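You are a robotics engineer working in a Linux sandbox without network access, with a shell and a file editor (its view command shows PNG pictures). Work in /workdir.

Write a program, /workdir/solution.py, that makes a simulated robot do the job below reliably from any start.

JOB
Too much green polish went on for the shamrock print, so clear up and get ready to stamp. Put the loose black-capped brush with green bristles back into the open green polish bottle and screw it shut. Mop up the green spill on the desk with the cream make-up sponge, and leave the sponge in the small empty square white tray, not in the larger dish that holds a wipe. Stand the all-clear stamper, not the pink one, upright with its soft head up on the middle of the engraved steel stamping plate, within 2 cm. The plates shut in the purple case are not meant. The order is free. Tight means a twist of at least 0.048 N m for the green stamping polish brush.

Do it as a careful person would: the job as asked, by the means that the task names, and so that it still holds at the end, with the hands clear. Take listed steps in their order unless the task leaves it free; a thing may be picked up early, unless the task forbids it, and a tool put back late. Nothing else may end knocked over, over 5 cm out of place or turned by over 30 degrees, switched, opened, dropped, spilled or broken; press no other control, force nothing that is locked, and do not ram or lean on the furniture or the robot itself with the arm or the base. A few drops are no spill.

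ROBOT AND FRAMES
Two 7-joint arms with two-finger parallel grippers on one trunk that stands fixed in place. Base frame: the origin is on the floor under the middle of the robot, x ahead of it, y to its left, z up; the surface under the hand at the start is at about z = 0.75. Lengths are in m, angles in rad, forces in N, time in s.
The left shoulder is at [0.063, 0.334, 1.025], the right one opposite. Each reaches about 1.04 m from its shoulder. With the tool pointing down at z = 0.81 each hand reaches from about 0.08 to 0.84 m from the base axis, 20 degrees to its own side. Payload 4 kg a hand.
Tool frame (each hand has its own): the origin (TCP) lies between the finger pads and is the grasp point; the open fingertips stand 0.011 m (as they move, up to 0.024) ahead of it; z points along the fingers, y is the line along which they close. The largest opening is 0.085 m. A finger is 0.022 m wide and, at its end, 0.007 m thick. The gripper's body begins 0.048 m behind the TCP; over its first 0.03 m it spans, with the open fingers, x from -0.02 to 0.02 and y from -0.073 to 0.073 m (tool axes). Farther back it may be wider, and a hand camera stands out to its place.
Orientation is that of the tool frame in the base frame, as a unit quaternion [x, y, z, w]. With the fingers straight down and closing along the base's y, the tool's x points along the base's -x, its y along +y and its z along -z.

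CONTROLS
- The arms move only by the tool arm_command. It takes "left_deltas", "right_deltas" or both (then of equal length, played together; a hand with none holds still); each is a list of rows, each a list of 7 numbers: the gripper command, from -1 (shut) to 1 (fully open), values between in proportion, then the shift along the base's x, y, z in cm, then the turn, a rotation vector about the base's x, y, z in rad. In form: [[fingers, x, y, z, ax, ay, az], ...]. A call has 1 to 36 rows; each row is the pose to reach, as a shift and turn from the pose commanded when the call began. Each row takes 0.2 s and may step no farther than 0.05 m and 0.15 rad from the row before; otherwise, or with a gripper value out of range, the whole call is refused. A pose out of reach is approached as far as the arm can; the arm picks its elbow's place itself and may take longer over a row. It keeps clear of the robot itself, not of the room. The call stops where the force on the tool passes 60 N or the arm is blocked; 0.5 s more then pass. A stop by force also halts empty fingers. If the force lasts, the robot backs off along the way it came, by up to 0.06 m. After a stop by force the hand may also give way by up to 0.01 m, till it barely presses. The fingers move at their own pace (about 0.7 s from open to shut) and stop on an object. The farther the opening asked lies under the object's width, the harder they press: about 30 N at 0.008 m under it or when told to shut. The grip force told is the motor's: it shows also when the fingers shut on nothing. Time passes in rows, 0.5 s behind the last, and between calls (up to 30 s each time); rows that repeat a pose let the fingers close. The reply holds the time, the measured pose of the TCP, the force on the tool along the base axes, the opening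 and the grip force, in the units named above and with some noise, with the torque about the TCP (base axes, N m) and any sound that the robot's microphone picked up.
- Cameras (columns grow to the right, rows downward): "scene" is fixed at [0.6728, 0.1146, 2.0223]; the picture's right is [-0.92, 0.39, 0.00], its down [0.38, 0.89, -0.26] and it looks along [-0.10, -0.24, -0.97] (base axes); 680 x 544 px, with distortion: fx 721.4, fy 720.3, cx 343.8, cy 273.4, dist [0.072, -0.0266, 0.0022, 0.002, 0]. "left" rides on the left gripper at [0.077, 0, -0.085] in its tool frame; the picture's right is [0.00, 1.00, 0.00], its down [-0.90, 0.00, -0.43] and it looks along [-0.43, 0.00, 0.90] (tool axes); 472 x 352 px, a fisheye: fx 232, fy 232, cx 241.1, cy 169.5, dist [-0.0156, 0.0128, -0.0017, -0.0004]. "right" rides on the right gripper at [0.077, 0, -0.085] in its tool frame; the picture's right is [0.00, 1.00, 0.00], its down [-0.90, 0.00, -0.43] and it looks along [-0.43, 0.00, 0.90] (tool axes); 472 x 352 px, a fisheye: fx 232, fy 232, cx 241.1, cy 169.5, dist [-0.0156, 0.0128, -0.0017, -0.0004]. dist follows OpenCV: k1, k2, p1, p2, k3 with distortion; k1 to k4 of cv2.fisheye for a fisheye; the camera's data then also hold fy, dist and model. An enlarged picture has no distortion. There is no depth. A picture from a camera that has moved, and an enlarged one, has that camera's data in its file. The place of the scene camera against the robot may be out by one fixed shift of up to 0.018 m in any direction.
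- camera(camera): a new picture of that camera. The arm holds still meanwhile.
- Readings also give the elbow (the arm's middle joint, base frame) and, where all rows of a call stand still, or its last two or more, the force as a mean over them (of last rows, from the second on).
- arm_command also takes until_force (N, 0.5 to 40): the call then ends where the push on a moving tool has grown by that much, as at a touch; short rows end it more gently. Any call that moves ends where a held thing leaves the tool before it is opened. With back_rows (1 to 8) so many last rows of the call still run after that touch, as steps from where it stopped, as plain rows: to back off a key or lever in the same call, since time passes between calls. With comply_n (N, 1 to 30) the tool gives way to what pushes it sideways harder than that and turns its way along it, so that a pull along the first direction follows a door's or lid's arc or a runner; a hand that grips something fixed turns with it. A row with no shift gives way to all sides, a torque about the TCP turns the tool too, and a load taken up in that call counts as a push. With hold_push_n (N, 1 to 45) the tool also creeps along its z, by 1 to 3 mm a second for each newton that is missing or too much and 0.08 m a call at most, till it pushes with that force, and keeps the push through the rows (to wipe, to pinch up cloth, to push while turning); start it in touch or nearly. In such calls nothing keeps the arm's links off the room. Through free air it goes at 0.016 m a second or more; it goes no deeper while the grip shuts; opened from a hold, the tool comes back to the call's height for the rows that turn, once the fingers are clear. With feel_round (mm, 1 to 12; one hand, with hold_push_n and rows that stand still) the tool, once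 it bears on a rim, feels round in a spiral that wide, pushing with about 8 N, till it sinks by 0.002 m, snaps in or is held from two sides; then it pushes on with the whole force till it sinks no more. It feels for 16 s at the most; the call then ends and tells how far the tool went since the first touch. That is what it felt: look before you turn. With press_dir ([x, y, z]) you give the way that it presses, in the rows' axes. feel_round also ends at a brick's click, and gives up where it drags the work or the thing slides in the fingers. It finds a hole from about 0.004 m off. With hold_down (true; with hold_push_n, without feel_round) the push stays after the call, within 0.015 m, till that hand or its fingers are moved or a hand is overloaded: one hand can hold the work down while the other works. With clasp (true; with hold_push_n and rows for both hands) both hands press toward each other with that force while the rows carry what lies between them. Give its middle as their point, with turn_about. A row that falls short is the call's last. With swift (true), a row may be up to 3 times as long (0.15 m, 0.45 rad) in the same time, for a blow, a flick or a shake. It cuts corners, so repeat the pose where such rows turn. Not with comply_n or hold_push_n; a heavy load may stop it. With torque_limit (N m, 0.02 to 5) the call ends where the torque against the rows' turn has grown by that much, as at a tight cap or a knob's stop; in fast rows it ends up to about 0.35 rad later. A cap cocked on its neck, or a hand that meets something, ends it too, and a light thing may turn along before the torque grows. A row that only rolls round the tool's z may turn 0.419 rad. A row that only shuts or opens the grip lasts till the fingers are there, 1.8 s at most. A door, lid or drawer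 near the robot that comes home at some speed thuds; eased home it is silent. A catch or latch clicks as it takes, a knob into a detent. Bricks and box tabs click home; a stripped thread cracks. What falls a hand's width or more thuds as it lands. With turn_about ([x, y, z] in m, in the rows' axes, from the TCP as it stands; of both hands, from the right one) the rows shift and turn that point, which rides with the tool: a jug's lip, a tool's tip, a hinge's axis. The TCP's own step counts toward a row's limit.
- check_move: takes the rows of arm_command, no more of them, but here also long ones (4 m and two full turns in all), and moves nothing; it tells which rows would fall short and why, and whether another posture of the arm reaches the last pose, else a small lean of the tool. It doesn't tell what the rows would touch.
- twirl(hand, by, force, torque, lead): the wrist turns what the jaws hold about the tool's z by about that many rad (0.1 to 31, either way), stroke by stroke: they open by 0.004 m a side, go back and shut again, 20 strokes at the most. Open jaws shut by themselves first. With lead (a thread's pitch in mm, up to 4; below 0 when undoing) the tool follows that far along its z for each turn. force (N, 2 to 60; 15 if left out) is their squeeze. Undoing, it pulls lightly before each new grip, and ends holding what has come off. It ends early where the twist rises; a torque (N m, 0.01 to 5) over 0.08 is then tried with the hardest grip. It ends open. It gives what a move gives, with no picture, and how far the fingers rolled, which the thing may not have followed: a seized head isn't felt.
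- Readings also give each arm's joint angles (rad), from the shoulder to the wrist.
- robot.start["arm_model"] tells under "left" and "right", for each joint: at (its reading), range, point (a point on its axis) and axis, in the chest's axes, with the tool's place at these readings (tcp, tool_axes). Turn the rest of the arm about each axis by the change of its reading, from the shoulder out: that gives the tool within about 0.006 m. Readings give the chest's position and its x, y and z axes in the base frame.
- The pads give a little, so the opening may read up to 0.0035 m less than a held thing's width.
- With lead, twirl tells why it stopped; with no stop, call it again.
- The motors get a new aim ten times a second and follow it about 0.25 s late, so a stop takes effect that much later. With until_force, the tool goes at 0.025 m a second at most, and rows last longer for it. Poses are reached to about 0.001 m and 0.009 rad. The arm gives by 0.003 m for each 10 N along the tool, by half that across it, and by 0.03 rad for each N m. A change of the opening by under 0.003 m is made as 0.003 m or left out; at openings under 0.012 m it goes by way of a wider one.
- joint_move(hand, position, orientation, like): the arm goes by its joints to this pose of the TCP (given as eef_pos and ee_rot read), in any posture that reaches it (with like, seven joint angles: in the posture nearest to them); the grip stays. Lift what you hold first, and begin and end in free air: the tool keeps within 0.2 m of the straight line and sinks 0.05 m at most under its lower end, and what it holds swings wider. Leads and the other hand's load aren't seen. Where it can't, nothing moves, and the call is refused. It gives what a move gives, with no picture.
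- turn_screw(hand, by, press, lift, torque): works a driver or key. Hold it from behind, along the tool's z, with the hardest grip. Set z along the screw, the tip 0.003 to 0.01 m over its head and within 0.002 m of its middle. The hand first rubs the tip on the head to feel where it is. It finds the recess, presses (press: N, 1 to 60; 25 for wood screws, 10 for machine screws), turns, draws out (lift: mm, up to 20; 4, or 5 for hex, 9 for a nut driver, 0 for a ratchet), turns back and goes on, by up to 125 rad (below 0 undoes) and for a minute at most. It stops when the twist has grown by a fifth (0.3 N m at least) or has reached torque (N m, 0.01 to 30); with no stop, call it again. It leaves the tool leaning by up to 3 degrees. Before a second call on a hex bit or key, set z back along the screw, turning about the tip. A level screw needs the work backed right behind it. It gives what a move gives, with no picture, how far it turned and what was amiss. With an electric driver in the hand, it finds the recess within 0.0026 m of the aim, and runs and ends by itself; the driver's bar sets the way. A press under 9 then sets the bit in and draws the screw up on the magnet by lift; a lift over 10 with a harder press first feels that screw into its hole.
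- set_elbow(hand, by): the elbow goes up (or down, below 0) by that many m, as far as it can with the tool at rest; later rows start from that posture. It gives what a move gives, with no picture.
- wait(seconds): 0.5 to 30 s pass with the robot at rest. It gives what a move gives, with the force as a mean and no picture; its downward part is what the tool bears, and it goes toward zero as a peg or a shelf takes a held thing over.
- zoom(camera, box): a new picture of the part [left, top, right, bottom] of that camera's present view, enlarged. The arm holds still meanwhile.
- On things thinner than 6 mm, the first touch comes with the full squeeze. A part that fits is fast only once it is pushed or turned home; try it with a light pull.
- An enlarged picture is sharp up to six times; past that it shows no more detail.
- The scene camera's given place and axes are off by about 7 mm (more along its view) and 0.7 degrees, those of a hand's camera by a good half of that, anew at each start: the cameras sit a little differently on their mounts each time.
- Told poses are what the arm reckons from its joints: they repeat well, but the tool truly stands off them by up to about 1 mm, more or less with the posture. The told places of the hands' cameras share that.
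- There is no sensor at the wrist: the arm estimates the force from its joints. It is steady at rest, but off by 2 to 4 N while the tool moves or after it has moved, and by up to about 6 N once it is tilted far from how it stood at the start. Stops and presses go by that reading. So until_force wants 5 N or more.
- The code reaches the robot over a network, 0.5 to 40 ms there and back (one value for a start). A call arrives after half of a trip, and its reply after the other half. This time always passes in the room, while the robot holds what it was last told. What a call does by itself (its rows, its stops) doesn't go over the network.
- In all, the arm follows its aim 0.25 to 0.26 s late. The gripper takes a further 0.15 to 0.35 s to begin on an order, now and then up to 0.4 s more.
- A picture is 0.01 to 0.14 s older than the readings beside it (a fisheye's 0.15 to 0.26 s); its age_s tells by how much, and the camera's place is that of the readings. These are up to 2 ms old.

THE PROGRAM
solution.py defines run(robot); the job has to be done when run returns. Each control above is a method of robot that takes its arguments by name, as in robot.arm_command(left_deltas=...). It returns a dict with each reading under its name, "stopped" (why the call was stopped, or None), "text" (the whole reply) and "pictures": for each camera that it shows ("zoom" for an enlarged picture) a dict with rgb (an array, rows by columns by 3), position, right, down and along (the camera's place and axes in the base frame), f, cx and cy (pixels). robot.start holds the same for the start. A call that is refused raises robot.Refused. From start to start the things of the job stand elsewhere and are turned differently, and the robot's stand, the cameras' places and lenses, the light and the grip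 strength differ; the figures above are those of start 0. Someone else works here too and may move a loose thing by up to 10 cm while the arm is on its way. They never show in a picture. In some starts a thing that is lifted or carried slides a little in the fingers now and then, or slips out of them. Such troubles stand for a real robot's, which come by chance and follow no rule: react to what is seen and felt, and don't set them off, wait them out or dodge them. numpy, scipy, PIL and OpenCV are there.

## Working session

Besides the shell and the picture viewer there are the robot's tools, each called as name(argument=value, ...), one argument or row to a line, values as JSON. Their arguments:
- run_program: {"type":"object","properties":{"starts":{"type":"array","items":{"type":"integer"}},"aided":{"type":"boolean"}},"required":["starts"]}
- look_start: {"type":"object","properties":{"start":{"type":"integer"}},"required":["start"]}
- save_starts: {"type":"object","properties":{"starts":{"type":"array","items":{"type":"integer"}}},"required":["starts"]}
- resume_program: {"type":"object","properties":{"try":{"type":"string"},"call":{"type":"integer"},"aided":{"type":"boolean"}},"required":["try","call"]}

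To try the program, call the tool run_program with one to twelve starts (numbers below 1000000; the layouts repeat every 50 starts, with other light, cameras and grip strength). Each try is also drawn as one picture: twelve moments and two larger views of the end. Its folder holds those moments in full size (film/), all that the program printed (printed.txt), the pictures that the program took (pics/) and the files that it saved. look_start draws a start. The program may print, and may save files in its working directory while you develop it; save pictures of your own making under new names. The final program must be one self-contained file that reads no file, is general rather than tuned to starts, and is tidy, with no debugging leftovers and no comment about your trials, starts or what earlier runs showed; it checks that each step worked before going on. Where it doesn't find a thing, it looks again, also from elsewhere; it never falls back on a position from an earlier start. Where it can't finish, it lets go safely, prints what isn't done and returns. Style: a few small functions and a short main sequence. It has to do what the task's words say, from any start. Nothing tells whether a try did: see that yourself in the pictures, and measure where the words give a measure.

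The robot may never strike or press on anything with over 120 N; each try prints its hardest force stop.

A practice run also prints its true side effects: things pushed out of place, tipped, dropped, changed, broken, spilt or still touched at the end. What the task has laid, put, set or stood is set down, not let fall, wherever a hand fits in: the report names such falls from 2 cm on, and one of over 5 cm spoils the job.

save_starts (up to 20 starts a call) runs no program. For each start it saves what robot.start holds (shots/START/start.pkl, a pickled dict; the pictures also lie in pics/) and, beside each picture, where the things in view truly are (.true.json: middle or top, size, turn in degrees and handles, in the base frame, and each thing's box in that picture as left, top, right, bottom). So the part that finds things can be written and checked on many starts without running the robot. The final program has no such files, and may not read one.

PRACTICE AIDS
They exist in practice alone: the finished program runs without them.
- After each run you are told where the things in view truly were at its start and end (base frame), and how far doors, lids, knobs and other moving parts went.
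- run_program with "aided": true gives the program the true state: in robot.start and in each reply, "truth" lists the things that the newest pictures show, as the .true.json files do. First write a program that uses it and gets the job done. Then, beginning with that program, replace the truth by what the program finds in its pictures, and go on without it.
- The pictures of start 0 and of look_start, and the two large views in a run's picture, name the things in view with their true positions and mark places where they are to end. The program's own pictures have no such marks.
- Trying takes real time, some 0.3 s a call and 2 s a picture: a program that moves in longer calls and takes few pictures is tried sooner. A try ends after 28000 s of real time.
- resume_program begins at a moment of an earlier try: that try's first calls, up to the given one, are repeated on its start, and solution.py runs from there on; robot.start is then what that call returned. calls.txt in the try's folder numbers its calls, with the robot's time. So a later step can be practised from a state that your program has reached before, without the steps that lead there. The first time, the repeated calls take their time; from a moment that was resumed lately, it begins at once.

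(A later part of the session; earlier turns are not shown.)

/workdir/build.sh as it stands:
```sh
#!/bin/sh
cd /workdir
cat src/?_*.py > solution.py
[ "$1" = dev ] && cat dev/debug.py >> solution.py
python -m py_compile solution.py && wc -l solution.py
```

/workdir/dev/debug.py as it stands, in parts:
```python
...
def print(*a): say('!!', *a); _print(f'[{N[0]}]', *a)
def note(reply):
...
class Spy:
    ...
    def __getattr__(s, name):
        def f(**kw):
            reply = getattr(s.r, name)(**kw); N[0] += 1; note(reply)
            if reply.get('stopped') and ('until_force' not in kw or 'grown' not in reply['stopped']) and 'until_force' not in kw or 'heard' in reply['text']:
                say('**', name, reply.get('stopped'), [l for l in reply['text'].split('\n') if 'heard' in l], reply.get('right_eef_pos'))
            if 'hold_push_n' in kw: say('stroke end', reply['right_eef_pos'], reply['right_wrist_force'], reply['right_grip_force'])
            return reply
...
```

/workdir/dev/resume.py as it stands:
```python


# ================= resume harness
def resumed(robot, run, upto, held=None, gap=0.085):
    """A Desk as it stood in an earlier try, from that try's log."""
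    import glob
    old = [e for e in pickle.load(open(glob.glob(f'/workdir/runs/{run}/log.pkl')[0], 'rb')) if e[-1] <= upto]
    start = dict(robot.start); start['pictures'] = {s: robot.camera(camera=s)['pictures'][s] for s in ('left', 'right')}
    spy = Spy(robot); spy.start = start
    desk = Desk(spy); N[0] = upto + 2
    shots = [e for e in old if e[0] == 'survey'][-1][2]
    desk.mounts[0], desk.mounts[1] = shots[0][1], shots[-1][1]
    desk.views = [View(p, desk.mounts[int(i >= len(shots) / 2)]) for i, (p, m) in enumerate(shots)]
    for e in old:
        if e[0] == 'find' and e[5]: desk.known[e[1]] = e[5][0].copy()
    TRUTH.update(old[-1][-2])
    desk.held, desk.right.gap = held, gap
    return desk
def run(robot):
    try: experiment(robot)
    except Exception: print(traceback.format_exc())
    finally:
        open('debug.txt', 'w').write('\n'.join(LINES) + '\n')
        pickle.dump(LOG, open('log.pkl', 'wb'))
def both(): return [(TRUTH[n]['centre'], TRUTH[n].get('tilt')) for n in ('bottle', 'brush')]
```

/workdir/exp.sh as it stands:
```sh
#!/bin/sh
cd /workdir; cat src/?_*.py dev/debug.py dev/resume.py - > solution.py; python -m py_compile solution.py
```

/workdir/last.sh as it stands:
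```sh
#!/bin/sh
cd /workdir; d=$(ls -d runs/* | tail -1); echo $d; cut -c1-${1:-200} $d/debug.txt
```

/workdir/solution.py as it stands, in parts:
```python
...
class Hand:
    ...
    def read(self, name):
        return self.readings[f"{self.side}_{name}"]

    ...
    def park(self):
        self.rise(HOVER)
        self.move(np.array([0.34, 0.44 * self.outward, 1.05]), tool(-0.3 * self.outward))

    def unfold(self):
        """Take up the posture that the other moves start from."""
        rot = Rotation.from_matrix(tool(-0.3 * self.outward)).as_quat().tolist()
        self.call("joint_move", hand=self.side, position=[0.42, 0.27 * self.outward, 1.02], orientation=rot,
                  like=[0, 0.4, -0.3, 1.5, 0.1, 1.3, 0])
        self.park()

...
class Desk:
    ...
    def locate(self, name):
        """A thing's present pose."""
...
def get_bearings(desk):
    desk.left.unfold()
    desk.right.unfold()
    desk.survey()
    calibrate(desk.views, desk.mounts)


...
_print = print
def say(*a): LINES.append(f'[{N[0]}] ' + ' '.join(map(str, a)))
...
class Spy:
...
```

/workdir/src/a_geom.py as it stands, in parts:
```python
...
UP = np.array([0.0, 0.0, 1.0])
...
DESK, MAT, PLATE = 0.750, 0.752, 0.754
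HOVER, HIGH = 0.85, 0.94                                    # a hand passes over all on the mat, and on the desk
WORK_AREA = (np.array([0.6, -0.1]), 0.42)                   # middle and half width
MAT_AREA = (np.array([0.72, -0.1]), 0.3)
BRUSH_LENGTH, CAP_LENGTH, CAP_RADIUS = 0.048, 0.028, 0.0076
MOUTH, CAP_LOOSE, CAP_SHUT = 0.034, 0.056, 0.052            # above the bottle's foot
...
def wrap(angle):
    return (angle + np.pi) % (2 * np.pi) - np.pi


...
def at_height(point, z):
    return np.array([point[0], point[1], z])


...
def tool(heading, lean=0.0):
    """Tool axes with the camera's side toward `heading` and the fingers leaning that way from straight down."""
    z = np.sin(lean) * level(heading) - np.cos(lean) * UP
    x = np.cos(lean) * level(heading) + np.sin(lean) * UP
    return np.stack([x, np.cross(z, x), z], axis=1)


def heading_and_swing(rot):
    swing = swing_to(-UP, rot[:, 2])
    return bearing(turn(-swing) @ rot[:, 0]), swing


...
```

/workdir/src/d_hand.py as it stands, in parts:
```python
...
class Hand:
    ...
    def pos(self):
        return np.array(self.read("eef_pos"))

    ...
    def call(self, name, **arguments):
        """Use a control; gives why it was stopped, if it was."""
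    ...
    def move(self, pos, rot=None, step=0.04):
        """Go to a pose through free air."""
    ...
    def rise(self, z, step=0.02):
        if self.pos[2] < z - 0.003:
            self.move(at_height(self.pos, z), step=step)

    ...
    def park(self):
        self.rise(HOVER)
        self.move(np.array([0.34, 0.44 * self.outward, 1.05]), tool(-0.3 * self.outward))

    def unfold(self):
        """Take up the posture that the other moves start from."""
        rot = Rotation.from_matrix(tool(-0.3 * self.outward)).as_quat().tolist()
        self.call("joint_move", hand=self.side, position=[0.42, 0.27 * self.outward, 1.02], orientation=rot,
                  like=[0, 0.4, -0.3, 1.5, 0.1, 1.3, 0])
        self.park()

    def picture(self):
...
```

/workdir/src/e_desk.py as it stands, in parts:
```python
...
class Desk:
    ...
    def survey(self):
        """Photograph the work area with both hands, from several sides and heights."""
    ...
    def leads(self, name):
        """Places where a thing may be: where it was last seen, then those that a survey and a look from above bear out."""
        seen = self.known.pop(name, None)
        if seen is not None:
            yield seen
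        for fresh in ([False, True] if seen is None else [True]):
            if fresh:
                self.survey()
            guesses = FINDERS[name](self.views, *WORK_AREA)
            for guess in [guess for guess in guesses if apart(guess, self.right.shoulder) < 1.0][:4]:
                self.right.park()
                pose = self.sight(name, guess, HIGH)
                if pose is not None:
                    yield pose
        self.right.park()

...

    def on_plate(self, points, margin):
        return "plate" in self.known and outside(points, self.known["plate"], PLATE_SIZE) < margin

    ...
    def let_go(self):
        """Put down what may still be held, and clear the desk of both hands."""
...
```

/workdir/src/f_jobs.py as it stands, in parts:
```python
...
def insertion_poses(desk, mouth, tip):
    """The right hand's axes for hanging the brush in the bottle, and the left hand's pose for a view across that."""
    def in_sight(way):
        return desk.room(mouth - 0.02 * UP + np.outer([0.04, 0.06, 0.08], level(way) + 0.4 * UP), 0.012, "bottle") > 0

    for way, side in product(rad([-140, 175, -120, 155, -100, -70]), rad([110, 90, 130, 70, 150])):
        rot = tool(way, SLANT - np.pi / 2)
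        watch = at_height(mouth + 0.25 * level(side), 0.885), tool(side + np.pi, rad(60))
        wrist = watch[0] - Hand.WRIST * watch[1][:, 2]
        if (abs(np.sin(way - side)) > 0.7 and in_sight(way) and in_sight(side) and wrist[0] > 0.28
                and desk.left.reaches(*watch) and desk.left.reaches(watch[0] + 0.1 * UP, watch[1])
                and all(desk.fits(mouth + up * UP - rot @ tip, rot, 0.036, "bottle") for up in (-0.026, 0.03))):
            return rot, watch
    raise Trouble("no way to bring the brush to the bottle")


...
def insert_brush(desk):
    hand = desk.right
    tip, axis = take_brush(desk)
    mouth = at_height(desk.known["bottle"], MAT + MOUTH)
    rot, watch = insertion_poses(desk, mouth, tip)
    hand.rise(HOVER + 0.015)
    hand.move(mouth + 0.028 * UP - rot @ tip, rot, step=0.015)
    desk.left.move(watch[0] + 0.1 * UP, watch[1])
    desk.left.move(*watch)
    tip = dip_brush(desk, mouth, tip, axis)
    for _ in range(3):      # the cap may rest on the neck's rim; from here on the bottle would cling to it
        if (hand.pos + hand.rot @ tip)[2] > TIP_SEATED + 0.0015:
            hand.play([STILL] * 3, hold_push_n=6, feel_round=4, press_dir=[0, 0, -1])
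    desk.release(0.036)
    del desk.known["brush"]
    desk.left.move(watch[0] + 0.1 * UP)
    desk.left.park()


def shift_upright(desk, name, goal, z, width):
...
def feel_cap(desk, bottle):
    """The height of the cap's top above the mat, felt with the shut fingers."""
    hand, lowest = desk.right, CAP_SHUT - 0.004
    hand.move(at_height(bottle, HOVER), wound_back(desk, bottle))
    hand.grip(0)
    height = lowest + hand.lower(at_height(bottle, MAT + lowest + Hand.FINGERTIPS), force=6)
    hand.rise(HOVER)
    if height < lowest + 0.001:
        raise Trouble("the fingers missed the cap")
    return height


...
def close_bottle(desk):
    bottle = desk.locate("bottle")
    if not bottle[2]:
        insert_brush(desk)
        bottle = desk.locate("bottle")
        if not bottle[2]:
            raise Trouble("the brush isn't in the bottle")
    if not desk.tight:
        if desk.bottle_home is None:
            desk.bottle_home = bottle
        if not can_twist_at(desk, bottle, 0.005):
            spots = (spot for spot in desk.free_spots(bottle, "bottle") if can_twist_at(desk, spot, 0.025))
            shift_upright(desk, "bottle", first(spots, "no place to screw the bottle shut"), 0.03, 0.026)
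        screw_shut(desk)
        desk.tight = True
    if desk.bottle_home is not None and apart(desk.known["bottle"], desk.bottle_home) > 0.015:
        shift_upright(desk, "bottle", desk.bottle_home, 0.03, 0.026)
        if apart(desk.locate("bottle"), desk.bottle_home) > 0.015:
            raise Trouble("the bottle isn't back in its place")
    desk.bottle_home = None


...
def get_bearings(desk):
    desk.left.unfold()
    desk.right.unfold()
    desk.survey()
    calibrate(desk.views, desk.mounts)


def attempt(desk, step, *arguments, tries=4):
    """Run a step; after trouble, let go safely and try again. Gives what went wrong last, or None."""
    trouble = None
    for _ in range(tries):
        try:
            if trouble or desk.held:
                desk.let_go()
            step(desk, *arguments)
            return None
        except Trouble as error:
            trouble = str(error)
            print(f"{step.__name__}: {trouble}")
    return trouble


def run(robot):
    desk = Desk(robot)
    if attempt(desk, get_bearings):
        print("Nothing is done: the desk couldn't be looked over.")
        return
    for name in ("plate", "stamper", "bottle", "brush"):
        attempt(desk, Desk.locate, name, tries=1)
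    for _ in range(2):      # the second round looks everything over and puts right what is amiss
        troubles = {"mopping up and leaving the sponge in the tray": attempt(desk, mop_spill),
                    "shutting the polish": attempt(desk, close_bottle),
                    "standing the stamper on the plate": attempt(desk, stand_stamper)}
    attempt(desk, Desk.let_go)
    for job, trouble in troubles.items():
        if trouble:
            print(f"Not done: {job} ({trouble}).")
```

```bash
cd /workdir && cp solution.py /tmp/dev_ok.py && ./exp.sh <<'E'
def experiment(robot):
    desk = Desk(Spy(robot))
    _print([j['range'] for j in robot.start['arm_model']['right']['joints']] if 'joints' in robot.start['arm_model']['right'] else robot.start['arm_model']['right'])
    move0 = Hand.move
    def move1(s, *a, **k):
        move0(s, *a, **k)
        if s.side == 'right': say(np.round(s.pos, 2), np.round(s.read('joint angles'), 1))
    Hand.move = move1
    get_bearings(desk)
    for name in ("plate", "stamper", "bottle", "brush", "tray", "sponge"): desk.locate(name)
    desk.right.park()
    say('unfold'); desk.right.unfold()
    desk.locate('plate')
E
```

```text
(no output)
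```

run_program(
  starts=[577],
  aided=true,
)

```text
start 577: the program ran to its end; ended at 251 s after 115 calls; force stops 0; side effects: none; picture: runs/041_start577/film.png
truly, at the start (base frame, m): stamping polish bottle middle [0.642, -0.145, 0.768], turned -39.0 degrees; make-up sponge middle [0.46, 0.14, 0.761]; bead tray middle [0.324, 0.001, 0.755], turned -42.0 degrees; nail stamper middle [0.615, -0.252, 0.777], turned -86.0 degrees; spring stamping plate middle [0.718, -0.117, 0.753], turned -128.0 degrees; wipe dish middle [0.69, 0.185, 0.754], turned -86.0 degrees; lint-free wipe middle [0.695, 0.182, 0.755], its own corners [[0.659, 0.211, 0.755], [0.669, 0.152, 0.755], [0.73, 0.154, 0.755], [0.72, 0.213, 0.755]], 100% lying open; small hand towel middle [0.663, 0.338, 0.753], its own corners [[0.563, 0.441, 0.753], [0.557, 0.244, 0.753], [0.756, 0.238, 0.753], [0.762, 0.435, 0.753]], 100% lying open; remover pump lid middle [0.807, 0.19, 0.849], turned to 0.1 degrees (shut 0.0, open 150.0); remover pump bottle middle [0.811, 0.19, 0.8], turned -90.0 degrees; scraper card middle [0.755, 0.048, 0.752], turned -12.0 degrees; green stamping polish brush middle [0.711, -0.125, 0.762], turned 116.0 degrees; flowered table mat middle [0.705, -0.1, 0.751], turned -90.0 degrees; emery board middle [0.638, -0.51, 0.752], turned 0.0 degrees; small glass cup middle [0.77, -0.375, 0.765], turned -90.0 degrees; thirty second key middle [0.635, -0.585, 0.829], slid to -0.0 (shut 0.0, open 0.002)
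truly, at the end (base frame, m): stamping polish bottle middle [0.642, -0.145, 0.768], turned -39.0 degrees; make-up sponge middle [0.46, 0.14, 0.761]; bead tray middle [0.324, 0.001, 0.755], turned -42.0 degrees; nail stamper middle [0.615, -0.252, 0.777], turned -86.0 degrees; spring stamping plate middle [0.718, -0.117, 0.753], turned -128.0 degrees; green stamping polish brush middle [0.711, -0.125, 0.762], turned 116.0 degrees; flowered table mat middle [0.705, -0.1, 0.751], turned -90.0 degrees; scraper card middle [0.755, 0.048, 0.752], turned -12.0 degrees; red stamping polish brush middle [0.94, -0.128, 0.786], turned -75.0 degrees; gold stamping polish brush middle [0.94, -0.072, 0.786], turned -84.0 degrees; stamping polish bottle middle [0.94, -0.128, 0.775], turned -75.0 degrees; stamping polish bottle middle [0.94, -0.072, 0.775], turned -84.0 degrees; black stamping polish brush middle [0.94, -0.016, 0.786], turned -93.0 degrees; stamping polish bottle middle [0.94, -0.016, 0.775], turned -93.0 degrees; white stamping polish brush middle [0.94, 0.04, 0.786], turned -102.0 degrees; gel top coat brush middle [0.987, -0.05, 0.824], turned -98.0 degrees
truly, parts that move: remover pump lid turns from 0 (shut) to 150 (open) degrees: 0.1 at the start, 0.1 to 0.1 on the way, 0.1 at the end; thirty second key slides from 0 (shut) to 2 (open) mm: -0 at the start, -0 to -0 on the way, -0 at the end; plate case lid turns from 0 (shut) to 110 (open) degrees: -0 at the start, -0 to -0 on the way, -0 at the end; sixty second key slides from 0 (shut) to 2 (open) mm: -0 at the start, -0 to -0 on the way, -0 at the end; polish mixer switch slides from 0 (shut) to 9 (open) mm: 0 at the start, 0 to 0 on the way, 0 at the end; polish mixer cup slides from 0 (shut) to 3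 (open) mm: -0 at the start, -0 to -0 on the way, -0 at the end
{'at': [-0.58626, 0.64019, -1.34565, 1.51285, 0.62465, 1.48301, 2.37173], 'range': [[-3.05433, 3.05433], [-2.19911, 2.19911], [-3.05433, 3.05433], [0.03491, 2.53073], [-3.05433, 3.05433], [-2.04204, 2.04204], [-3.05433, 3.05433]], 'point': [[0.06, -0.33, -0.1284], [0.057, -0.3345, 0.0], [0.1582, -0.4093, 0.1687], [0.2595, -0.4749, 0.3412], [0.4054, -0.3266, 0.3268], [0.4811, -0.2531, 0.3177], [0.4812, -0.2529, 0.1502]], 'axis': [[0.0, 0.0, 1.0], [0.5533, 0.833, 0.0], [-0.4975, 0.3305, -0.802], [-0.5277, 0.6185, 0.5822], [-0.7162, -0.6925, 0.0866], [-0.6952, 0.7188, -0.0005], [-0.0012, -0.0004, 1.0]], 'slides': [False, False, False, False, False, False, False], 'tcp': [0.4814, -0.2529, 0.0082], 'tool_axes': [[-1.0, 0.0011, -0.0012], [0.0011, 1.0, 0.0004], [0.0012, 0.0004, -1.0]]}
```

```bash
cd /workdir && ./last.sh 110 | grep -v -E "close|survey|mounts"
```

```text
runs/041_start577
[4] [ 0.34 -0.44  1.05] [-0.6  0.  -0.2  1.8 -0.   1.3  0.7]
[6] [ 0.34 -0.44  1.05] [-0.6  0.  -0.2  1.8 -0.   1.3  0.7]
[31] [ 0.4  -0.42  0.95] [-0.5  0.2 -0.2  1.9  0.1  1.   0.2]
[33] [ 0.28 -0.42  0.95] [-0.5  0.1 -0.2  2.1  0.1  1.1  0.3]
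[35] [ 0.28 -0.25  0.95] [-0.1  0.1 -0.4  2.1 -0.   1.1 -0.3]
[37] [ 0.38 -0.25  0.95] [-0.1  0.2 -0.4  2.   0.1  1.  -0.3]
[39] [ 0.48 -0.25  0.95] [-0.1  0.4 -0.4  1.7  0.2  1.1 -0.4]
[41] [ 0.58 -0.25  0.95] [-0.1  0.6 -0.4  1.3  0.2  1.2 -0.3]
[43] [ 0.68 -0.25  0.95] [-0.   0.7 -0.3  1.2  0.3  1.1 -0.3]
[45] [ 0.8  -0.25  0.95] [ 0.   0.8 -0.3  1.1  0.4  0.8 -0.4]
[47] [ 0.62 -0.19  0.92] [ 0.3  0.7  0.   1.2 -0.   1.2 -1.8]
[50] [ 0.66 -0.22  0.89] [-0.1  0.9 -0.7  1.1  0.6  1.3  1.1]
[52] [ 0.62 -0.22  0.89] [-0.2  1.  -1.   1.2  0.8  1.3  2.3]
[54] [ 0.34 -0.44  1.05] [-0.9  0.  -0.6  1.8  0.   1.3  0.7]
[55] [ 0.34 -0.44  1.05] [-0.9  0.  -0.6  1.8  0.   1.3  0.7]
[56] [ 0.65 -0.14  0.94] [ 0.1  0.9 -0.6  0.9  0.5  1.4 -0.2]
[58] [ 0.7  -0.12  0.94] [ 0.1  1.  -0.6  0.7  0.5  1.4 -0.2]
[60] [ 0.65 -0.14  0.85] [ 0.1  1.  -0.6  1.1  0.5  1.2 -0.3]
[62] [ 0.72 -0.12  0.85] [ 0.2  1.2 -0.5  0.6  0.5  1.5 -0.1]
[64] [ 0.34 -0.44  1.05] [-1.   0.  -0.6  1.8  0.   1.3  0.7]
[65] [ 0.55 -0.26  0.94] [-0.3  0.6 -0.6  1.5  0.4  1.2 -0.3]
[67] [ 0.61 -0.25  0.94] [-0.2  0.8 -0.6  1.2  0.4  1.3 -0.3]
[69] [ 0.55 -0.26  0.85] [-0.2  0.7 -0.6  1.6  0.5  0.9 -0.4]
[71] [ 0.61 -0.25  0.85] [-0.2  0.9 -0.6  1.3  0.5  1.1 -0.3]
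[73] [ 0.34 -0.44  1.05] [-1.1  0.  -0.8  1.8  0.   1.3  0.7]
[74] [ 0.57 -0.17  0.94] [-0.1  0.7 -0.7  1.3  0.5  1.3 -0.3]
[76] [ 0.64 -0.15  0.94] [ 0.   0.9 -0.7  1.   0.5  1.4 -0.3]
[78] [ 0.57 -0.17  0.85] [-0.1  0.8 -0.7  1.4  0.6  1.1 -0.4]
[80] [ 0.64 -0.15  0.85] [ 0.   1.  -0.6  1.1  0.6  1.2 -0.3]
[82] [ 0.34 -0.44  1.05] [-1.2  0.  -0.9  1.8  0.   1.3  0.7]
[83] [ 0.64 -0.15  0.94] [ 0.   0.9 -0.7  1.   0.5  1.4 -0.3]
[85] [ 0.7  -0.13  0.94] [ 0.1  1.1 -0.7  0.5  0.6  1.6 -0.2]
[87] [ 0.64 -0.15  0.85] [ 0.   1.  -0.7  1.1  0.6  1.2 -0.3]
[89] [ 0.71 -0.12  0.85] [ 0.1  1.2 -0.6  0.6  0.6  1.5 -0.2]
[91] [ 0.34 -0.44  1.05] [-1.3  0.  -0.9  1.8  0.   1.3  0.7]
[92] [ 0.28 -0.06  0.94] [-1.4 -0.5 -1.9  1.9 -0.5  1.1  0.6]
[94] [0.32 0.   0.94] [-1.6 -0.6 -2.   1.7 -0.6  1.2  0.6]
[96] [ 0.28 -0.06  0.85] [-1.6 -0.6 -2.1  2.1 -0.7  0.9  0.8]
[98] [0.32 0.   0.85] [-1.7 -0.7 -2.2  1.8 -0.7  1.   0.7]
[100] [ 0.34 -0.44  1.05] [-2.2 -0.2 -1.6  1.8 -0.2  1.3  1. ]
[101] [0.41 0.08 0.94] [-1.8 -0.8 -2.1  1.3 -0.7  1.4  0.5]
[103] [0.46 0.14 0.94] [-2.  -1.  -2.1  0.9 -0.8  1.6  0.4]
[105] [0.41 0.09 0.85] [-1.8 -0.9 -2.1  1.4 -0.8  1.2  0.6]
[107] [0.46 0.14 0.85] [-1.9 -1.1 -2.2  1.1 -0.8  1.4  0.5]
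[109] [ 0.34 -0.44  1.05] [-2.2 -0.2 -1.5  1.8 -0.2  1.3  1. ]
[109] unfold
[111] [ 0.34 -0.44  1.05] [-0.6  0.  -0.2  1.8  0.   1.3  0.7]
[112] [ 0.65 -0.14  0.85] [ 0.2  0.9 -0.3  1.1  0.3  1.2 -0.1]
[114] [ 0.72 -0.12  0.85] [ 0.2  1.1 -0.3  0.6  0.2  1.4 -0.1]
```

```bash
cd /workdir && python - <<'E'
import glob,re,numpy as np,collections
A=collections.defaultdict(list)
for d in sorted(glob.glob('runs/03[3589]_*')+glob.glob('runs/040_*')):
    if d.endswith(('577','219')): continue
    for l in open(d+'/debug.txt'):
        m=re.search(r'(take \w+|lower short).*\[([-\d. ]+)\]\s*$',l)
        if m:
            q=[float(x) for x in m.group(2).split()]
            if len(q)==7: A[m.group(1)+(' slant' if 'lean 55' in l else '')].append(q)
for k,v in A.items(): v=np.array(v); print(k,len(v),v.min(0),v.max(0))
E
```

```text
take sponge 31 [ 0.4  1.  -1.   0.7  0.7  1.   0.4] [ 0.7  1.3 -0.7  1.4  1.   1.4  0.8]
take brush 33 [ 0.   1.  -0.7  0.4 -0.2  1.  -2.8] [ 0.4  1.3  0.2  1.1  0.7  1.4 -0.6]
lower short 111 [-0.7  0.7 -2.6  0.4 -1.  -0.4 -3.1] [1.4 2.  1.5 2.3 2.4 1.7 1.1]
take brush slant 38 [-0.7  0.9 -1.2  1.1 -0.9 -1.  -2.7] [1.4 1.7 1.5 2.2 2.8 1.1 1.1]
take bottle 97 [-0.4  0.9 -1.8  0.4  0.   0.4 -0.3] [ 0.5  1.5 -0.   1.6  1.7  1.7  2.1]
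take stamper 30 [-0.1  0.9 -0.8  0.4 -1.   0.7 -0.6] [0.8 1.3 0.9 1.4 0.8 1.4 0.7]
```

```bash
cd /workdir && python - <<'E'
import glob,re,numpy as np,collections
for d in sorted(glob.glob('runs/03[3589]_*')+glob.glob('runs/040_*')):
    for l in open(d+'/debug.txt'):
        m=re.search(r'(take \w+|lower short).*\[([-\d. ]+)\]\s*$',l)
        if m:
            q=np.array([float(x) for x in m.group(2).split()])
            if len(q)==7 and (abs(q[6])>=2.9 or abs(q[4])>2.3 or abs(q[2])>2.55 or abs(q[1])>1.8 or q[5]<-0.3): print(d[5:],l.strip()[:150])
E
```

```text
033_start15 [206] take brush [ 0.6262 -0.1442  0.7765] heading 29 lean 55 0.0152 30.9 [ 0.3  1.   0.2  2.2  0.4 -1.  -0.2]
033_start37 [458] take brush [ 0.6988 -0.2197  0.7765] heading 1 lean 55 0.0157 23.0 [ 0.8  1.2  0.8  2.   0.2 -0.8 -1. ]
035_start13 [198] take brush [ 0.6396 -0.0674  0.7765] heading -0 lean 55 0.0156 26.6 [ 1.4  1.4  1.2  2.   0.5 -0.5 -1.8]
035_start14 [206] lower short by 4.6 [0.9 0.9] [0.0, 1.6, 0.7] [-0.5  1.1 -1.   2.  -0.8 -0.4 -1.5]
035_start37 [215] take brush [ 0.6953 -0.22    0.7765] heading 0 lean 55 0.0157 22.9 [ 0.7  1.1  0.6  2.   0.1 -0.7 -0.7]
039_start168 [201] take brush [ 0.6962 -0.1297  0.7765] heading 31 lean 55 0.0151 41.2 [ 0.2  1.  -0.   1.9  0.4 -0.7 -0.1]
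039_start424 [206] take brush [ 0.616  -0.1978  0.7765] heading 30 lean 55 0.0152 29.4 [ 0.   0.9 -0.   2.2  0.5 -1.   0. ]
039_start424 [244] take brush [ 0.6216 -0.207   0.7765] heading 30 lean 55 0.0156 28.6 [-0.7  1.5 -1.2  2.2  2.8  0.8 -1.6]
039_start424 [256] lower short by 6.7 [1. 0.] [-1.6, -0.3, 2.2] [-0.1  2.  -2.6  1.4  2.4  1.7 -3.1]
039_start475 [208] lower short by 2.9 [ 0.7 -0.1] [-1.4, -0.9, 3.9] [-0.6  1.9 -2.3  1.5  2.   1.6 -3. ]
040_start833 [196] take brush [ 0.7337 -0.2014  0.7765] heading 30 lean 55 0.0156 24.5 [-0.1  1.  -0.2  1.8  0.6 -0.6 -0. ]
```

```bash
cd /workdir && grep -h -E "take brush|lower short|see off" runs/039_start475/debug.txt | cut -c1-130; grep -h -E "take brush.*lean 55" -A4 runs/03[589]*/debug.txt runs/040*/debug.txt | grep -E "lean 55|lower short" | sed -E 's/.*take brush (\[[^]]*\]) (heading -?[0-9]+).*(\[[^]]*\])$/\n\1 \2 \3/; s/.*lower short.*(\[[^]]*\])$/ -> \1/' | tr -d '\n' | sed 's/\]\[ *0\./]\n[0./g' | cut -c1-150
```

```text
[181] take brush [ 0.7183 -0.1686  0.7795] heading -136 lean 0 0.0152 34.3 [ 0.1  1.2 -0.3  0.8  0.3  1.2 -2.8]
[184] lower short by 0.2 [0.  0.1] [-0.7, -0.5, 1.9] [ 0.   1.1 -0.7  1.1  0.7  1.1 -1.3]
[196] take brush [ 0.6281 -0.1185  0.7765] heading -29 lean 55 0.0152 35.0 [ 0.6  1.  -0.2  1.7  1.7  1.1 -2.6]
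[203] see off [-0.9 -2.1 30.1] axis [ 0.007  -0.0027 -1.    ] mouth [ 0.7476 -0.2979  0.786 ] cover [0.76, 0.73] [0.749, -0.298, 0
[206] see off [ 0.2 -0.2 10. ] axis [-0.0032 -0.0092 -1.    ] mouth [ 0.7478 -0.2977  0.786 ] cover [0.74, 0.76] [0.749, -0.298, 0
[208] lower short by 2.9 [ 0.7 -0.1] [-1.4, -0.9, 3.9] [-0.6  1.9 -2.3  1.5  2.   1.6 -3. ]
[302] lower short by 1.0 [-0.1 -0.1] [-1.7, -0.3, 3.9] [ 0.   1.2 -0.8  0.8  0.7  1.3 -0.1]
[ 0.6158 -0.1229  0.7765] heading -30 [ 0.7  1.  -0.2  1.7  1.6  1.1 -2.7] -> [ 0.2  0.8 -0.3  1.8 -0.2 -0.1 -2.6]
[0.6826 -0.1726  0.7765] heading -30 [ 0.7  1.   0.2  1.7  1.6  0.7 -2.6] -> [ 0.2  0.8 -0.3  1.8 -0.2 -0.2 -2.6]
[0.565  -0.089   0.7765] heading -30 [ 1.3  1.1  0.7  1.8  0.9  0.5 -2.4] -> [-0.5  0.8 -0.7  2.3  0.2 -0.3 -2.5]
[0.6396 -0.0674  0.7765] heading -0 [ 1.4  1.4  1.2  2.   0.5 -0.5 -1.8] -> [ 0.2  0.9 -0.3  1.7 -0.3 -0.1 -2.6]
[0.7566 -0.2115  0.7765] heading 61 [-0.7  1.5 -1.2  1.3  0.5  0.5  1.1] -> [-0.5  1.1 -1.   2.  -0.8 -0.4 -1.5]
[0.6628 -0.0327  0.7765] heading -29 [ 1.   1.1  0.3  1.4  1.1  0.8 -2.3] -> [-0.1  1.2 -0.5  1.   0.   0.5 -2.5]
[0.6953 -0.22    0.7765] heading 0 [ 0.7  1.1  0.6  2.   0.1 -0.7 -0.7] -> [-0.4  0.9 -0.7  2.  -0.4 -0.2 -2.1]
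[0.6591 0.0238 0.7765] heading -31 [ 0.9  1.2  0.1  1.1  1.1  1.  -2.2] -> [ 0.1  0.8 -0.4  2.1 -0.1 -0.3 -2.6]
[0.7344 -0.1762  0.7765] heading -30 [ 0.8  1.1  0.4  1.5  1.4  0.5 -2.4] -> [ 0.1  0.8 -0.3  1.9 -0.  -0.1 -2.7]
[0.6919 -0.0505  0.7765] heading -30 [ 0.8  1.1  0.1  1.3  1.3  0.9 -2.3] -> [-0.4  0.8 -0.6  1.8  0.2  0.1 -2.6]
[0.6962 -0.1297  0.7765] heading 31 [ 0.2  1.  -0.   1.9  0.4 -0.7 -0.1] -> [ 0.2  0.8 -0.2  1.7 -0.9  0.1 -1.9]
[0.7237 -0.133   0.7765] heading -55 [-2.1 -1.7 -1.4  0.9 -0.9  1.2 -1.3] -> [-2.4 -1.1 -1.9  2.  -1.8  1.3 -1.1]
[0.6297 -0.0197  0.7765] heading -30 [ 0.8  1.1 -0.2  1.4  1.4  1.1 -2.4] -> [-0.2  0.8 -0.5  1.9  0.1  0.  -2.6]
[0.647  -0.001   0.7765] heading -30 [ 0.8  1.2 -0.1  1.3  1.3  1.1 -2.3] -> [-0.2  0.9 -0.5  1.6  0.2  0.2 -2.6]
[0.6862 -0.0691  0.7765] heading -30 [ 0.7  1.1 -0.1  1.4  1.4  1.  -2.4] -> [-0.3  1.1 -0.7  1.3  0.4  0.4 -2.7]
[0.616  -0.1978  0.7765] heading 30 [ 0.   0.9 -0.   2.2  0.5 -1.   0. ]
[0.6216 -0.207   0.7765] heading 30 [-0.7  1.5 -1.2  2.2  2.8  0.8 -1.6] -> [-0.1  2.  -2.6  1.4  2.4  1.7 -3.1]
[0.6281 -0.1185  0.7765] heading -29 [ 0.6  1.  -0.2  1.7  1.7  1.1 -2.6] -> [-0.6  1.9 -2.3  1.5  2.   1.6 -3. ]
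[0.6595 -0.036   0.7765] heading -30 [ 0.8  1.1 -0.1  1.4  1.4  1.  -2.4] -> [-0.1  0.8 -0.4  2.   0.  -0.1 -2.6]
[0.6455 -0.0516  0.7765] heading -30 [-1.7 -1.6 -1.7  1.4 -1.   0.7 -0.8] -> [-2.4 -1.  -2.1  1.9 -1.8  1.1 -1.2]
[0.6285 -0.0168  0.7765] heading -30 [ 0.9  1.1  0.   1.4  1.3  1.  -2.4] -> [-0.4  1.  -0.6  1.5  0.3  0.3 -2.6]
[0.6928 -0.1     0.7765] heading 59 [-0.5  1.4 -1.   1.6  0.9  0.1  0.5] -> [ 0.4  0.8 -0.2  1.7 -1.   0.  -1.9]
[0.7409 -0.2139  0.7765] heading -56 [ 0.6  1.2  0.1  1.1  1.1  1.1 -2.2] -> [ 0.1  0.8 -0.3  1.7 -0.   0.1 -2.6]
[0.6496 -0.003   0.7765] heading -30 [ 0.8  1.2 -0.2  1.3  1.4  1.1 -2.3] -> [-0.2  0.7 -0.5  2.1  0.1 -0.2 -2.7]
[0.7337 -0.2014  0.7765] heading 30 [-0.1  1.  -0.2  1.8  0.6 -0.6 -0. ] -> [-0.   0.8 -0.4  1.8 -0.8  0.  -1.8]
[0.6318 -0.069   0.7765] heading -30 [ 0.7  1.1 -0.2  1.6  1.5  1.1 -2.5] -> [-0.3  1.  -0.6  1.6  0.2  0.2 -2.6]
[0.703  -0.1507  0.7765] heading -30 [ 0.5  1.1 -0.1  1.6  1.7  0.9 -2.5] -> [ 0.2  0.8 -0.3  1.8 -0.1 -0.  -2.7]
```

```bash
cd /workdir && cp -r src /tmp/src_040 && python - <<'E'
import re
def sub(f,a,b):
    s=open(f).read(); assert s.count(a)==1,(f,a); open(f,'w').write(s.replace(a,b))
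sub('src/a_geom.py','''HOVER, HIGH = 0.85, 0.94                                    # a hand passes over all on the mat, and on the desk
''','''HOVER, HIGH = 0.85, 0.94                                    # a hand passes over all on the mat, and on the desk
SWING = 0.91                                                # a move by the joints clears the mat's things
''')
sub('src/d_hand.py','''        self.move(np.array([0.34, 0.44 * self.outward, 1.05]), tool(-0.3 * self.outward))

    def unfold(self):
        """Take up the posture that the other moves start from."""
        rot = Rotation.from_matrix(tool(-0.3 * self.outward)).as_quat().tolist()
        self.call("joint_move", hand=self.side, position=[0.42, 0.27 * self.outward, 1.02], orientation=rot,
                  like=[0, 0.4, -0.3, 1.5, 0.1, 1.3, 0])
        self.park()
''','''        self.move(np.array([0.45, 0.47 * self.outward, 1.02]), tool(-0.3 * self.outward))

    def swing(self, pos, rot):
        """Go to a pose by the joints, into the posture with the elbow up and the wrist unwound."""
        self.rise(SWING)
        roll = float(wrap(heading_and_swing(rot)[0] + 0.5 * self.outward))
        self.call("joint_move", hand=self.side, position=pos.tolist(),
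                  orientation=Rotation.from_matrix(rot).as_quat().tolist(), like=[0, 0.5, -0.3, 1.5, 0, 0.8, roll])

    def unfold(self):
        self.swing(np.array([0.42, 0.27 * self.outward, 1.02]), tool(-0.3 * self.outward))
''')
sub('src/f_jobs.py','''for up in (-0.026, 0.03))):''','''for up in (-0.026, 0.085))):''')
sub('src/f_jobs.py','''    hand.rise(HOVER + 0.015)
    hand.move(mouth + 0.028 * UP - rot @ tip, rot, step=0.015)
''','''    hand.swing(at_height(hand.pos, SWING), rot)
    hand.move(mouth + 0.028 * UP - rot @ tip, rot, step=0.015)
''')
sub('src/f_jobs.py','''    desk.left.move(watch[0] + 0.1 * UP)
    desk.left.park()
''','''    desk.left.move(watch[0] + 0.1 * UP)
    desk.left.park()
    hand.unfold()
''')
sub('src/f_jobs.py','''    desk.left.unfold()
    desk.right.unfold()
    desk.survey()
''','''    for hand in (desk.left, desk.right):
        hand.unfold()
        hand.park()
    desk.survey()
''')
sub('src/f_jobs.py','''                desk.let_go()
            step(desk''','''                desk.let_go()
                desk.right.unfold()
            step(desk''')
sub('dev/debug.py','''            if 'hold_push_n' in kw:''','''            if name == 'joint_move' and kw['hand'] == 'right': say('joint_move', np.round(reply['right_joint angles'], 1), reply['right_eef_pos'], reply['clock'])
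            if 'right_elbow' in reply and name != 'zoom':
                q = np.array(reply['right_joint angles'])
                if reply['right_elbow'][2] < 1.03 or q[1] < 0.05 or np.abs(q).max() > 2.95: say('** posture', np.round(q, 1), reply['right_elbow'])
            if 'hold_push_n' in kw:''')
E
./build.sh dev
```

```text
1191 solution.py
```

run_program(
  starts=[475],
  aided=true,
)

```text
start 475: the program ran to its end; ended at 730 s after 402 calls; force stops 0; side effects: none; picture: runs/042_start475/film.png
truly, at the start (base frame, m): stamping polish bottle middle [0.749, -0.298, 0.768], turned -41.0 degrees; make-up sponge middle [0.46, 0.09, 0.761]; bead tray middle [0.323, -0.431, 0.755], turned -163.0 degrees; nail stamper middle [0.706, -0.057, 0.777], turned 165.0 degrees; spring stamping plate middle [0.718, -0.167, 0.753], turned -128.0 degrees; wipe dish middle [0.69, 0.135, 0.754], turned -86.0 degrees; lint-free wipe middle [0.695, 0.132, 0.755], its own corners [[0.659, 0.161, 0.755], [0.669, 0.102, 0.755], [0.73, 0.104, 0.755], [0.72, 0.163, 0.755]], 100% lying open; remover pump lid middle [0.807, 0.14, 0.849], turned to 0.1 degrees (shut 0.0, open 150.0); small hand towel middle [0.663, 0.288, 0.753], its own corners [[0.563, 0.391, 0.753], [0.557, 0.194, 0.753], [0.756, 0.188, 0.753], [0.762, 0.385, 0.753]], 100% lying open; remover pump bottle middle [0.811, 0.14, 0.8], turned -90.0 degrees; scraper card middle [0.755, -0.002, 0.752], turned -12.0 degrees; green stamping polish brush middle [0.711, -0.175, 0.762], turned 115.0 degrees; flowered table mat middle [0.705, -0.15, 0.751], turned -90.0 degrees; lint roller middle [0.872, 0.18, 0.776], turned -90.0 degrees; emery board middle [0.638, -0.56, 0.752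], turned 0.0 degrees; small glass cup middle [0.77, -0.425, 0.765], turned -90.0 degrees
truly, at the end (base frame, m): stamping polish bottle middle [0.753, -0.303, 0.768], turned 88.0 degrees; make-up sponge middle [0.323, -0.431, 0.765]; bead tray middle [0.323, -0.431, 0.755], turned -163.0 degrees; nail stamper middle [0.718, -0.167, 0.779], turned 165.0 degrees; spring stamping plate middle [0.718, -0.167, 0.753], turned -128.0 degrees; thirty second key middle [0.635, -0.635, 0.829], slid to -0.0 (shut 0.0, open 0.002); emery board middle [0.638, -0.56, 0.752], turned 0.0 degrees; plate case lid middle [0.7, 0.47, 0.782], turned to -0.0 degrees (shut 0.0, open 110.0); love stamping plate middle [0.698, 0.468, 0.758], turned -89.0 degrees; plate case middle [0.698, 0.47, 0.765], turned -90.0 degrees; sixty second key middle [0.635, -0.725, 0.829], slid to -0.0 (shut 0.0, open 0.002); nail curing lamp middle [0.66, -0.68, 0.789], turned -90.0 degrees; small hand towel middle [0.663, 0.288, 0.753], its own corners [[0.563, 0.391, 0.753], [0.557, 0.194, 0.753], [0.756, 0.188, 0.753], [0.762, 0.385, 0.753]], 100% lying open; purple stand practice nail middle [0.42, -0.77, 0.766], turned -90.0 degrees; gold stand practice nail middle [0.5, -0.77, 0.766], turned -90.0 degrees; small glass cup middle [0.77, -0.425, 0.765], turned -90.0 degrees
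truly, parts that move: remover pump lid turns from 0 (shut) to 150 (open) degrees: 0.1 at the start, 0.1 to 0.1 on the way, 0.1 at the end; plate case lid turns from 0 (shut) to 110 (open) degrees: -0 at the start, -0 to -0 on the way, -0 at the end; thirty second key slides from 0 (shut) to 2 (open) mm: -0 at the start, -0 to -0 on the way, -0 at the end; sixty second key slides from 0 (shut) to 2 (open) mm: -0 at the start, -0 to -0 on the way, -0 at the end; polish mixer switch slides from 0 (shut) to 9 (open) mm: 0 at the start, 0 to 0 on the way, 0 at the end; polish mixer cup slides from 0 (shut) to 3 (open) mm: -0 at the start, -0 to -0 on the way, -0 at the end
```

```bash
cd /workdir && ./last.sh 130 | grep -v -E "close|survey|mounts|marks"; grep -B1 joint_move runs/042*/calls.txt
```

```text
runs/042_start475
[3] joint_move [ 0.1  0.2 -0.   1.8  0.   1.2  0.1] [0.4201, -0.2703, 1.0199] 16.6
[69] ** TRUTH stamper moved [0.706, -0.057, 0.777] -> [0.655, -0.053, 0.777] tilt 0
[151] ** posture [-0.8 -0.1 -0.4  2.3 -0.   0.9  0.1] [0.0301, -0.3071, 1.444]
[172] take sponge [0.4592 0.0891 0.782 ] heading 109 lean 0 0.02 2.6 [ 0.4  1.1 -0.8  1.3  0.8  1.1  0.6]
[244] take brush [ 0.7184 -0.168   0.7795] heading -136 lean 0 0.0152 35.0 [ 0.2  1.2 -0.1  0.8  0.1  1.2 -2.7]
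[247] lower short by 0.2 [ 0.1 -1. ] [-1.1, -0.4, -0.9] [ 0.1  1.3 -0.3  0.4  0.3  1.4 -0.8]
[259] take brush [ 0.7509 -0.2086  0.7765] heading -31 lean 55 0.0152 34.4 [ 0.8  1.2  0.6  1.5  1.2  0.3 -2.3]
[261] joint_move [-0.3  0.9 -0.6  1.4  0.2  0.5 -2.6] [0.7515, -0.2088, 0.9101] 457.4
[266] see off [-1.  -1.  30.3] axis [ 0.0039  0.0067 -1.    ] mouth [ 0.7482 -0.2977  0.786 ] cover [0.77, 0.74] [0.749, -0.298, 0
[269] see off [-0.2  0.1  9.6] axis [-0.0055 -0.0042 -1.    ] mouth [ 0.7484 -0.2976  0.786 ] cover [0.75, 0.77] [0.749, -0.298, 0
[271] lower short by 7.0 [1.1 0.1] [-1.5, 0.4, 2.2] [-0.5  1.  -0.7  1.5  0.2  0.4 -2.4]
[272] stroke end [0.7328, -0.313, 0.8083] [0.6, -0.6, 6.2] 34.8
[279] joint_move [ 0.1  0.2 -0.   1.8  0.   1.2  0.1] [0.4204, -0.2696, 1.0201] 511.6
[293] felt 55.4
[298] take bottle [ 0.7462 -0.3022  0.813 ] heading 133 lean 0 0.0156 34.6 [-0.   1.2 -0.3  0.7  0.3  1.3  2.2]
[299] stroke end [0.7508, -0.3021, 0.8108] [-1.7, -0.3, 22.4] 34.8
[312] felt 53.9
[317] take bottle [ 0.7505 -0.3031  0.813 ] heading 133 lean 0 0.0165 34.9 [-0.   1.2 -0.3  0.6  0.3  1.4  2.2]
[318] stroke end [0.7519, -0.3021, 0.8092] [-0.3, -1.3, 24.4] 34.9
[332] felt 51.9
[337] take bottle [ 0.7521 -0.3025  0.813 ] heading 133 lean 0 0.0165 34.6 [-0.   1.2 -0.3  0.6  0.3  1.4  2.2]
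[338] stroke end [0.7517, -0.3031, 0.8091] [0.3, -1.1, 23.7] 34.8
[352] felt 51.8
[366] take stamper [ 0.6552 -0.0532  0.784 ] heading 14 lean 0 0.0317 34.1 [ 0.5  1.1  0.1  0.9 -0.1  1.1 -0.2]
[369] lower short by 2.1 [ 0.  -0.2] [-2.4, 1.1, 3.5] [ 0.3  1.1  0.1  0.8 -0.1  1.2  0. ]
1 7.5 s joint_move
2 9.6 s arm_command
3 16.6 s joint_move
--
260 451.2 s arm_command
261 457.4 s joint_move
--
278 503.7 s arm_command
279 511.6 s joint_move
```

```bash
cd /workdir && awk -F'[][]' '$2>=50 && $2<=172' runs/042_start475/debug.txt | cut -c1-170; sed -n '60,72p' runs/042_start475/calls.txt | tr '\n' ';'
```

```text
[54] mounts [[3.2, -0.2, -4.6, -10.0, 0.7, -9.9], [4.5, -1.8, -0.5, -1.2, -4.8, 2.5]] 15.5s
[54] survey plate [[-0.4, -0.2], [232.4, -54.2], [-125.2, 40.6]]  21.5s
[59] close plate [[-0.9, -0.7]]  6.8s
[63] close plate [[-0.9, -0.7]]  6.9s
[63] survey stamper [[-0.4, -1.0]]  5.1s
[68] close stamper [[-0.4, -1.5]]  0.2s
[69] ** TRUTH stamper moved [0.706, -0.057, 0.777] -> [0.655, -0.053, 0.777] tilt 0
[72] close stamper []  0.1s
[122] survey stamper [[0.2, -0.2]]  4.4s
[127] close stamper [[-0.3, -0.2]]  0.2s
[131] close stamper [[0.2, -0.7]]  0.1s
[131] survey bottle [[-1.1, 0.3], [-281.9, 248.8]] (770.0, [0.754, 0.769], 156.0) 4.3s
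[136] close bottle [[-0.2, -1.8]]  1.9s
[140] close bottle [[-1.4, -0.4]]  2.2s
[140] survey brush [[-8.0, -8.6]]  4.7s
[145] close brush [[0.2, -0.7]]  1.0s
[149] close brush [[-0.1, -0.3]]  1.2s
[149] survey tray [[-0.2, 1.0], [437.8, 226.6], [442.6, 118.6]]  10.9s
[151] ** posture [-0.8 -0.1 -0.4  2.3 -0.   0.9  0.1] [0.0301, -0.3071, 1.444]
[154] close tray [[-0.7, 0.0]]  3.3s
[158] close tray [[-1.2, -0.5]]  3.2s
[158] survey sponge [[1.1, -2.7], [-193.3, -595.5], [547.7, -46.1]]  5.2s
[163] close sponge [[0.1, -1.3]]  0.5s
[167] close sponge [[-0.8, -0.9]]  0.5s
[172] take sponge [0.4592 0.0891 0.782 ] heading 109 lean 0 0.02 2.6 [ 0.4  1.1 -0.8  1.3  0.8  1.1  0.6]
60 122.7 s arm_command;61 122.7 s zoom;62 123.8 s arm_command;63 123.8 s zoom;64 138.7 s arm_command;65 141.8 s arm_command;66 141.8 s zoom;67 142.9 s arm_command;68 142.9 s zoom;69 144.4 s arm_command;70 144.4 s zoom;71 145.7 s arm_command;72 145.7 s zoom;
```

```bash
cd /workdir && python - <<'E'
def sub(f,a,b):
    s=open(f).read(); assert s.count(a)==1,(f,a); open(f,'w').write(s.replace(a,b))
sub('src/e_desk.py','''    def on_plate(self''','''    def note(self, *names):
        """Bring the places of things that may be in the way up to date."""
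        for name in names:
            with suppress(Trouble):
                self.locate(name)

    def on_plate(self''')
sub('src/e_desk.py','''"""Places where a thing may be: where it was last seen, then those that a survey and a look from above bear out."""''',
 '''"""Where a thing may be: where it was last seen, then where a survey and a look from above show it."""''')
sub('src/f_jobs.py','''    for name in ("plate", "stamper", "bottle", "brush"):
        attempt(desk, Desk.locate, name, tries=1)
''','''    desk.note("plate", "stamper", "bottle", "brush")
''')
sub('src/f_jobs.py','''    if not bottle[2]:
        insert_brush(desk)
''','''    if not bottle[2]:
        desk.note("plate", "stamper")
        insert_brush(desk)
''')
sub('src/f_jobs.py','hand, lowest = desk.right, CAP_SHUT - 0.004','hand, lowest = desk.right, CAP_SHUT - 0.006')
sub('src/f_jobs.py','def attempt(desk, step, *arguments, tries=4):','def attempt(desk, step):')
sub('src/f_jobs.py','for _ in range(tries):','for _ in range(4):')
sub('src/f_jobs.py','step(desk, *arguments)','step(desk)')
E
./build.sh dev; awk 'length>120' src/*.py
```

```text
1197 solution.py
```

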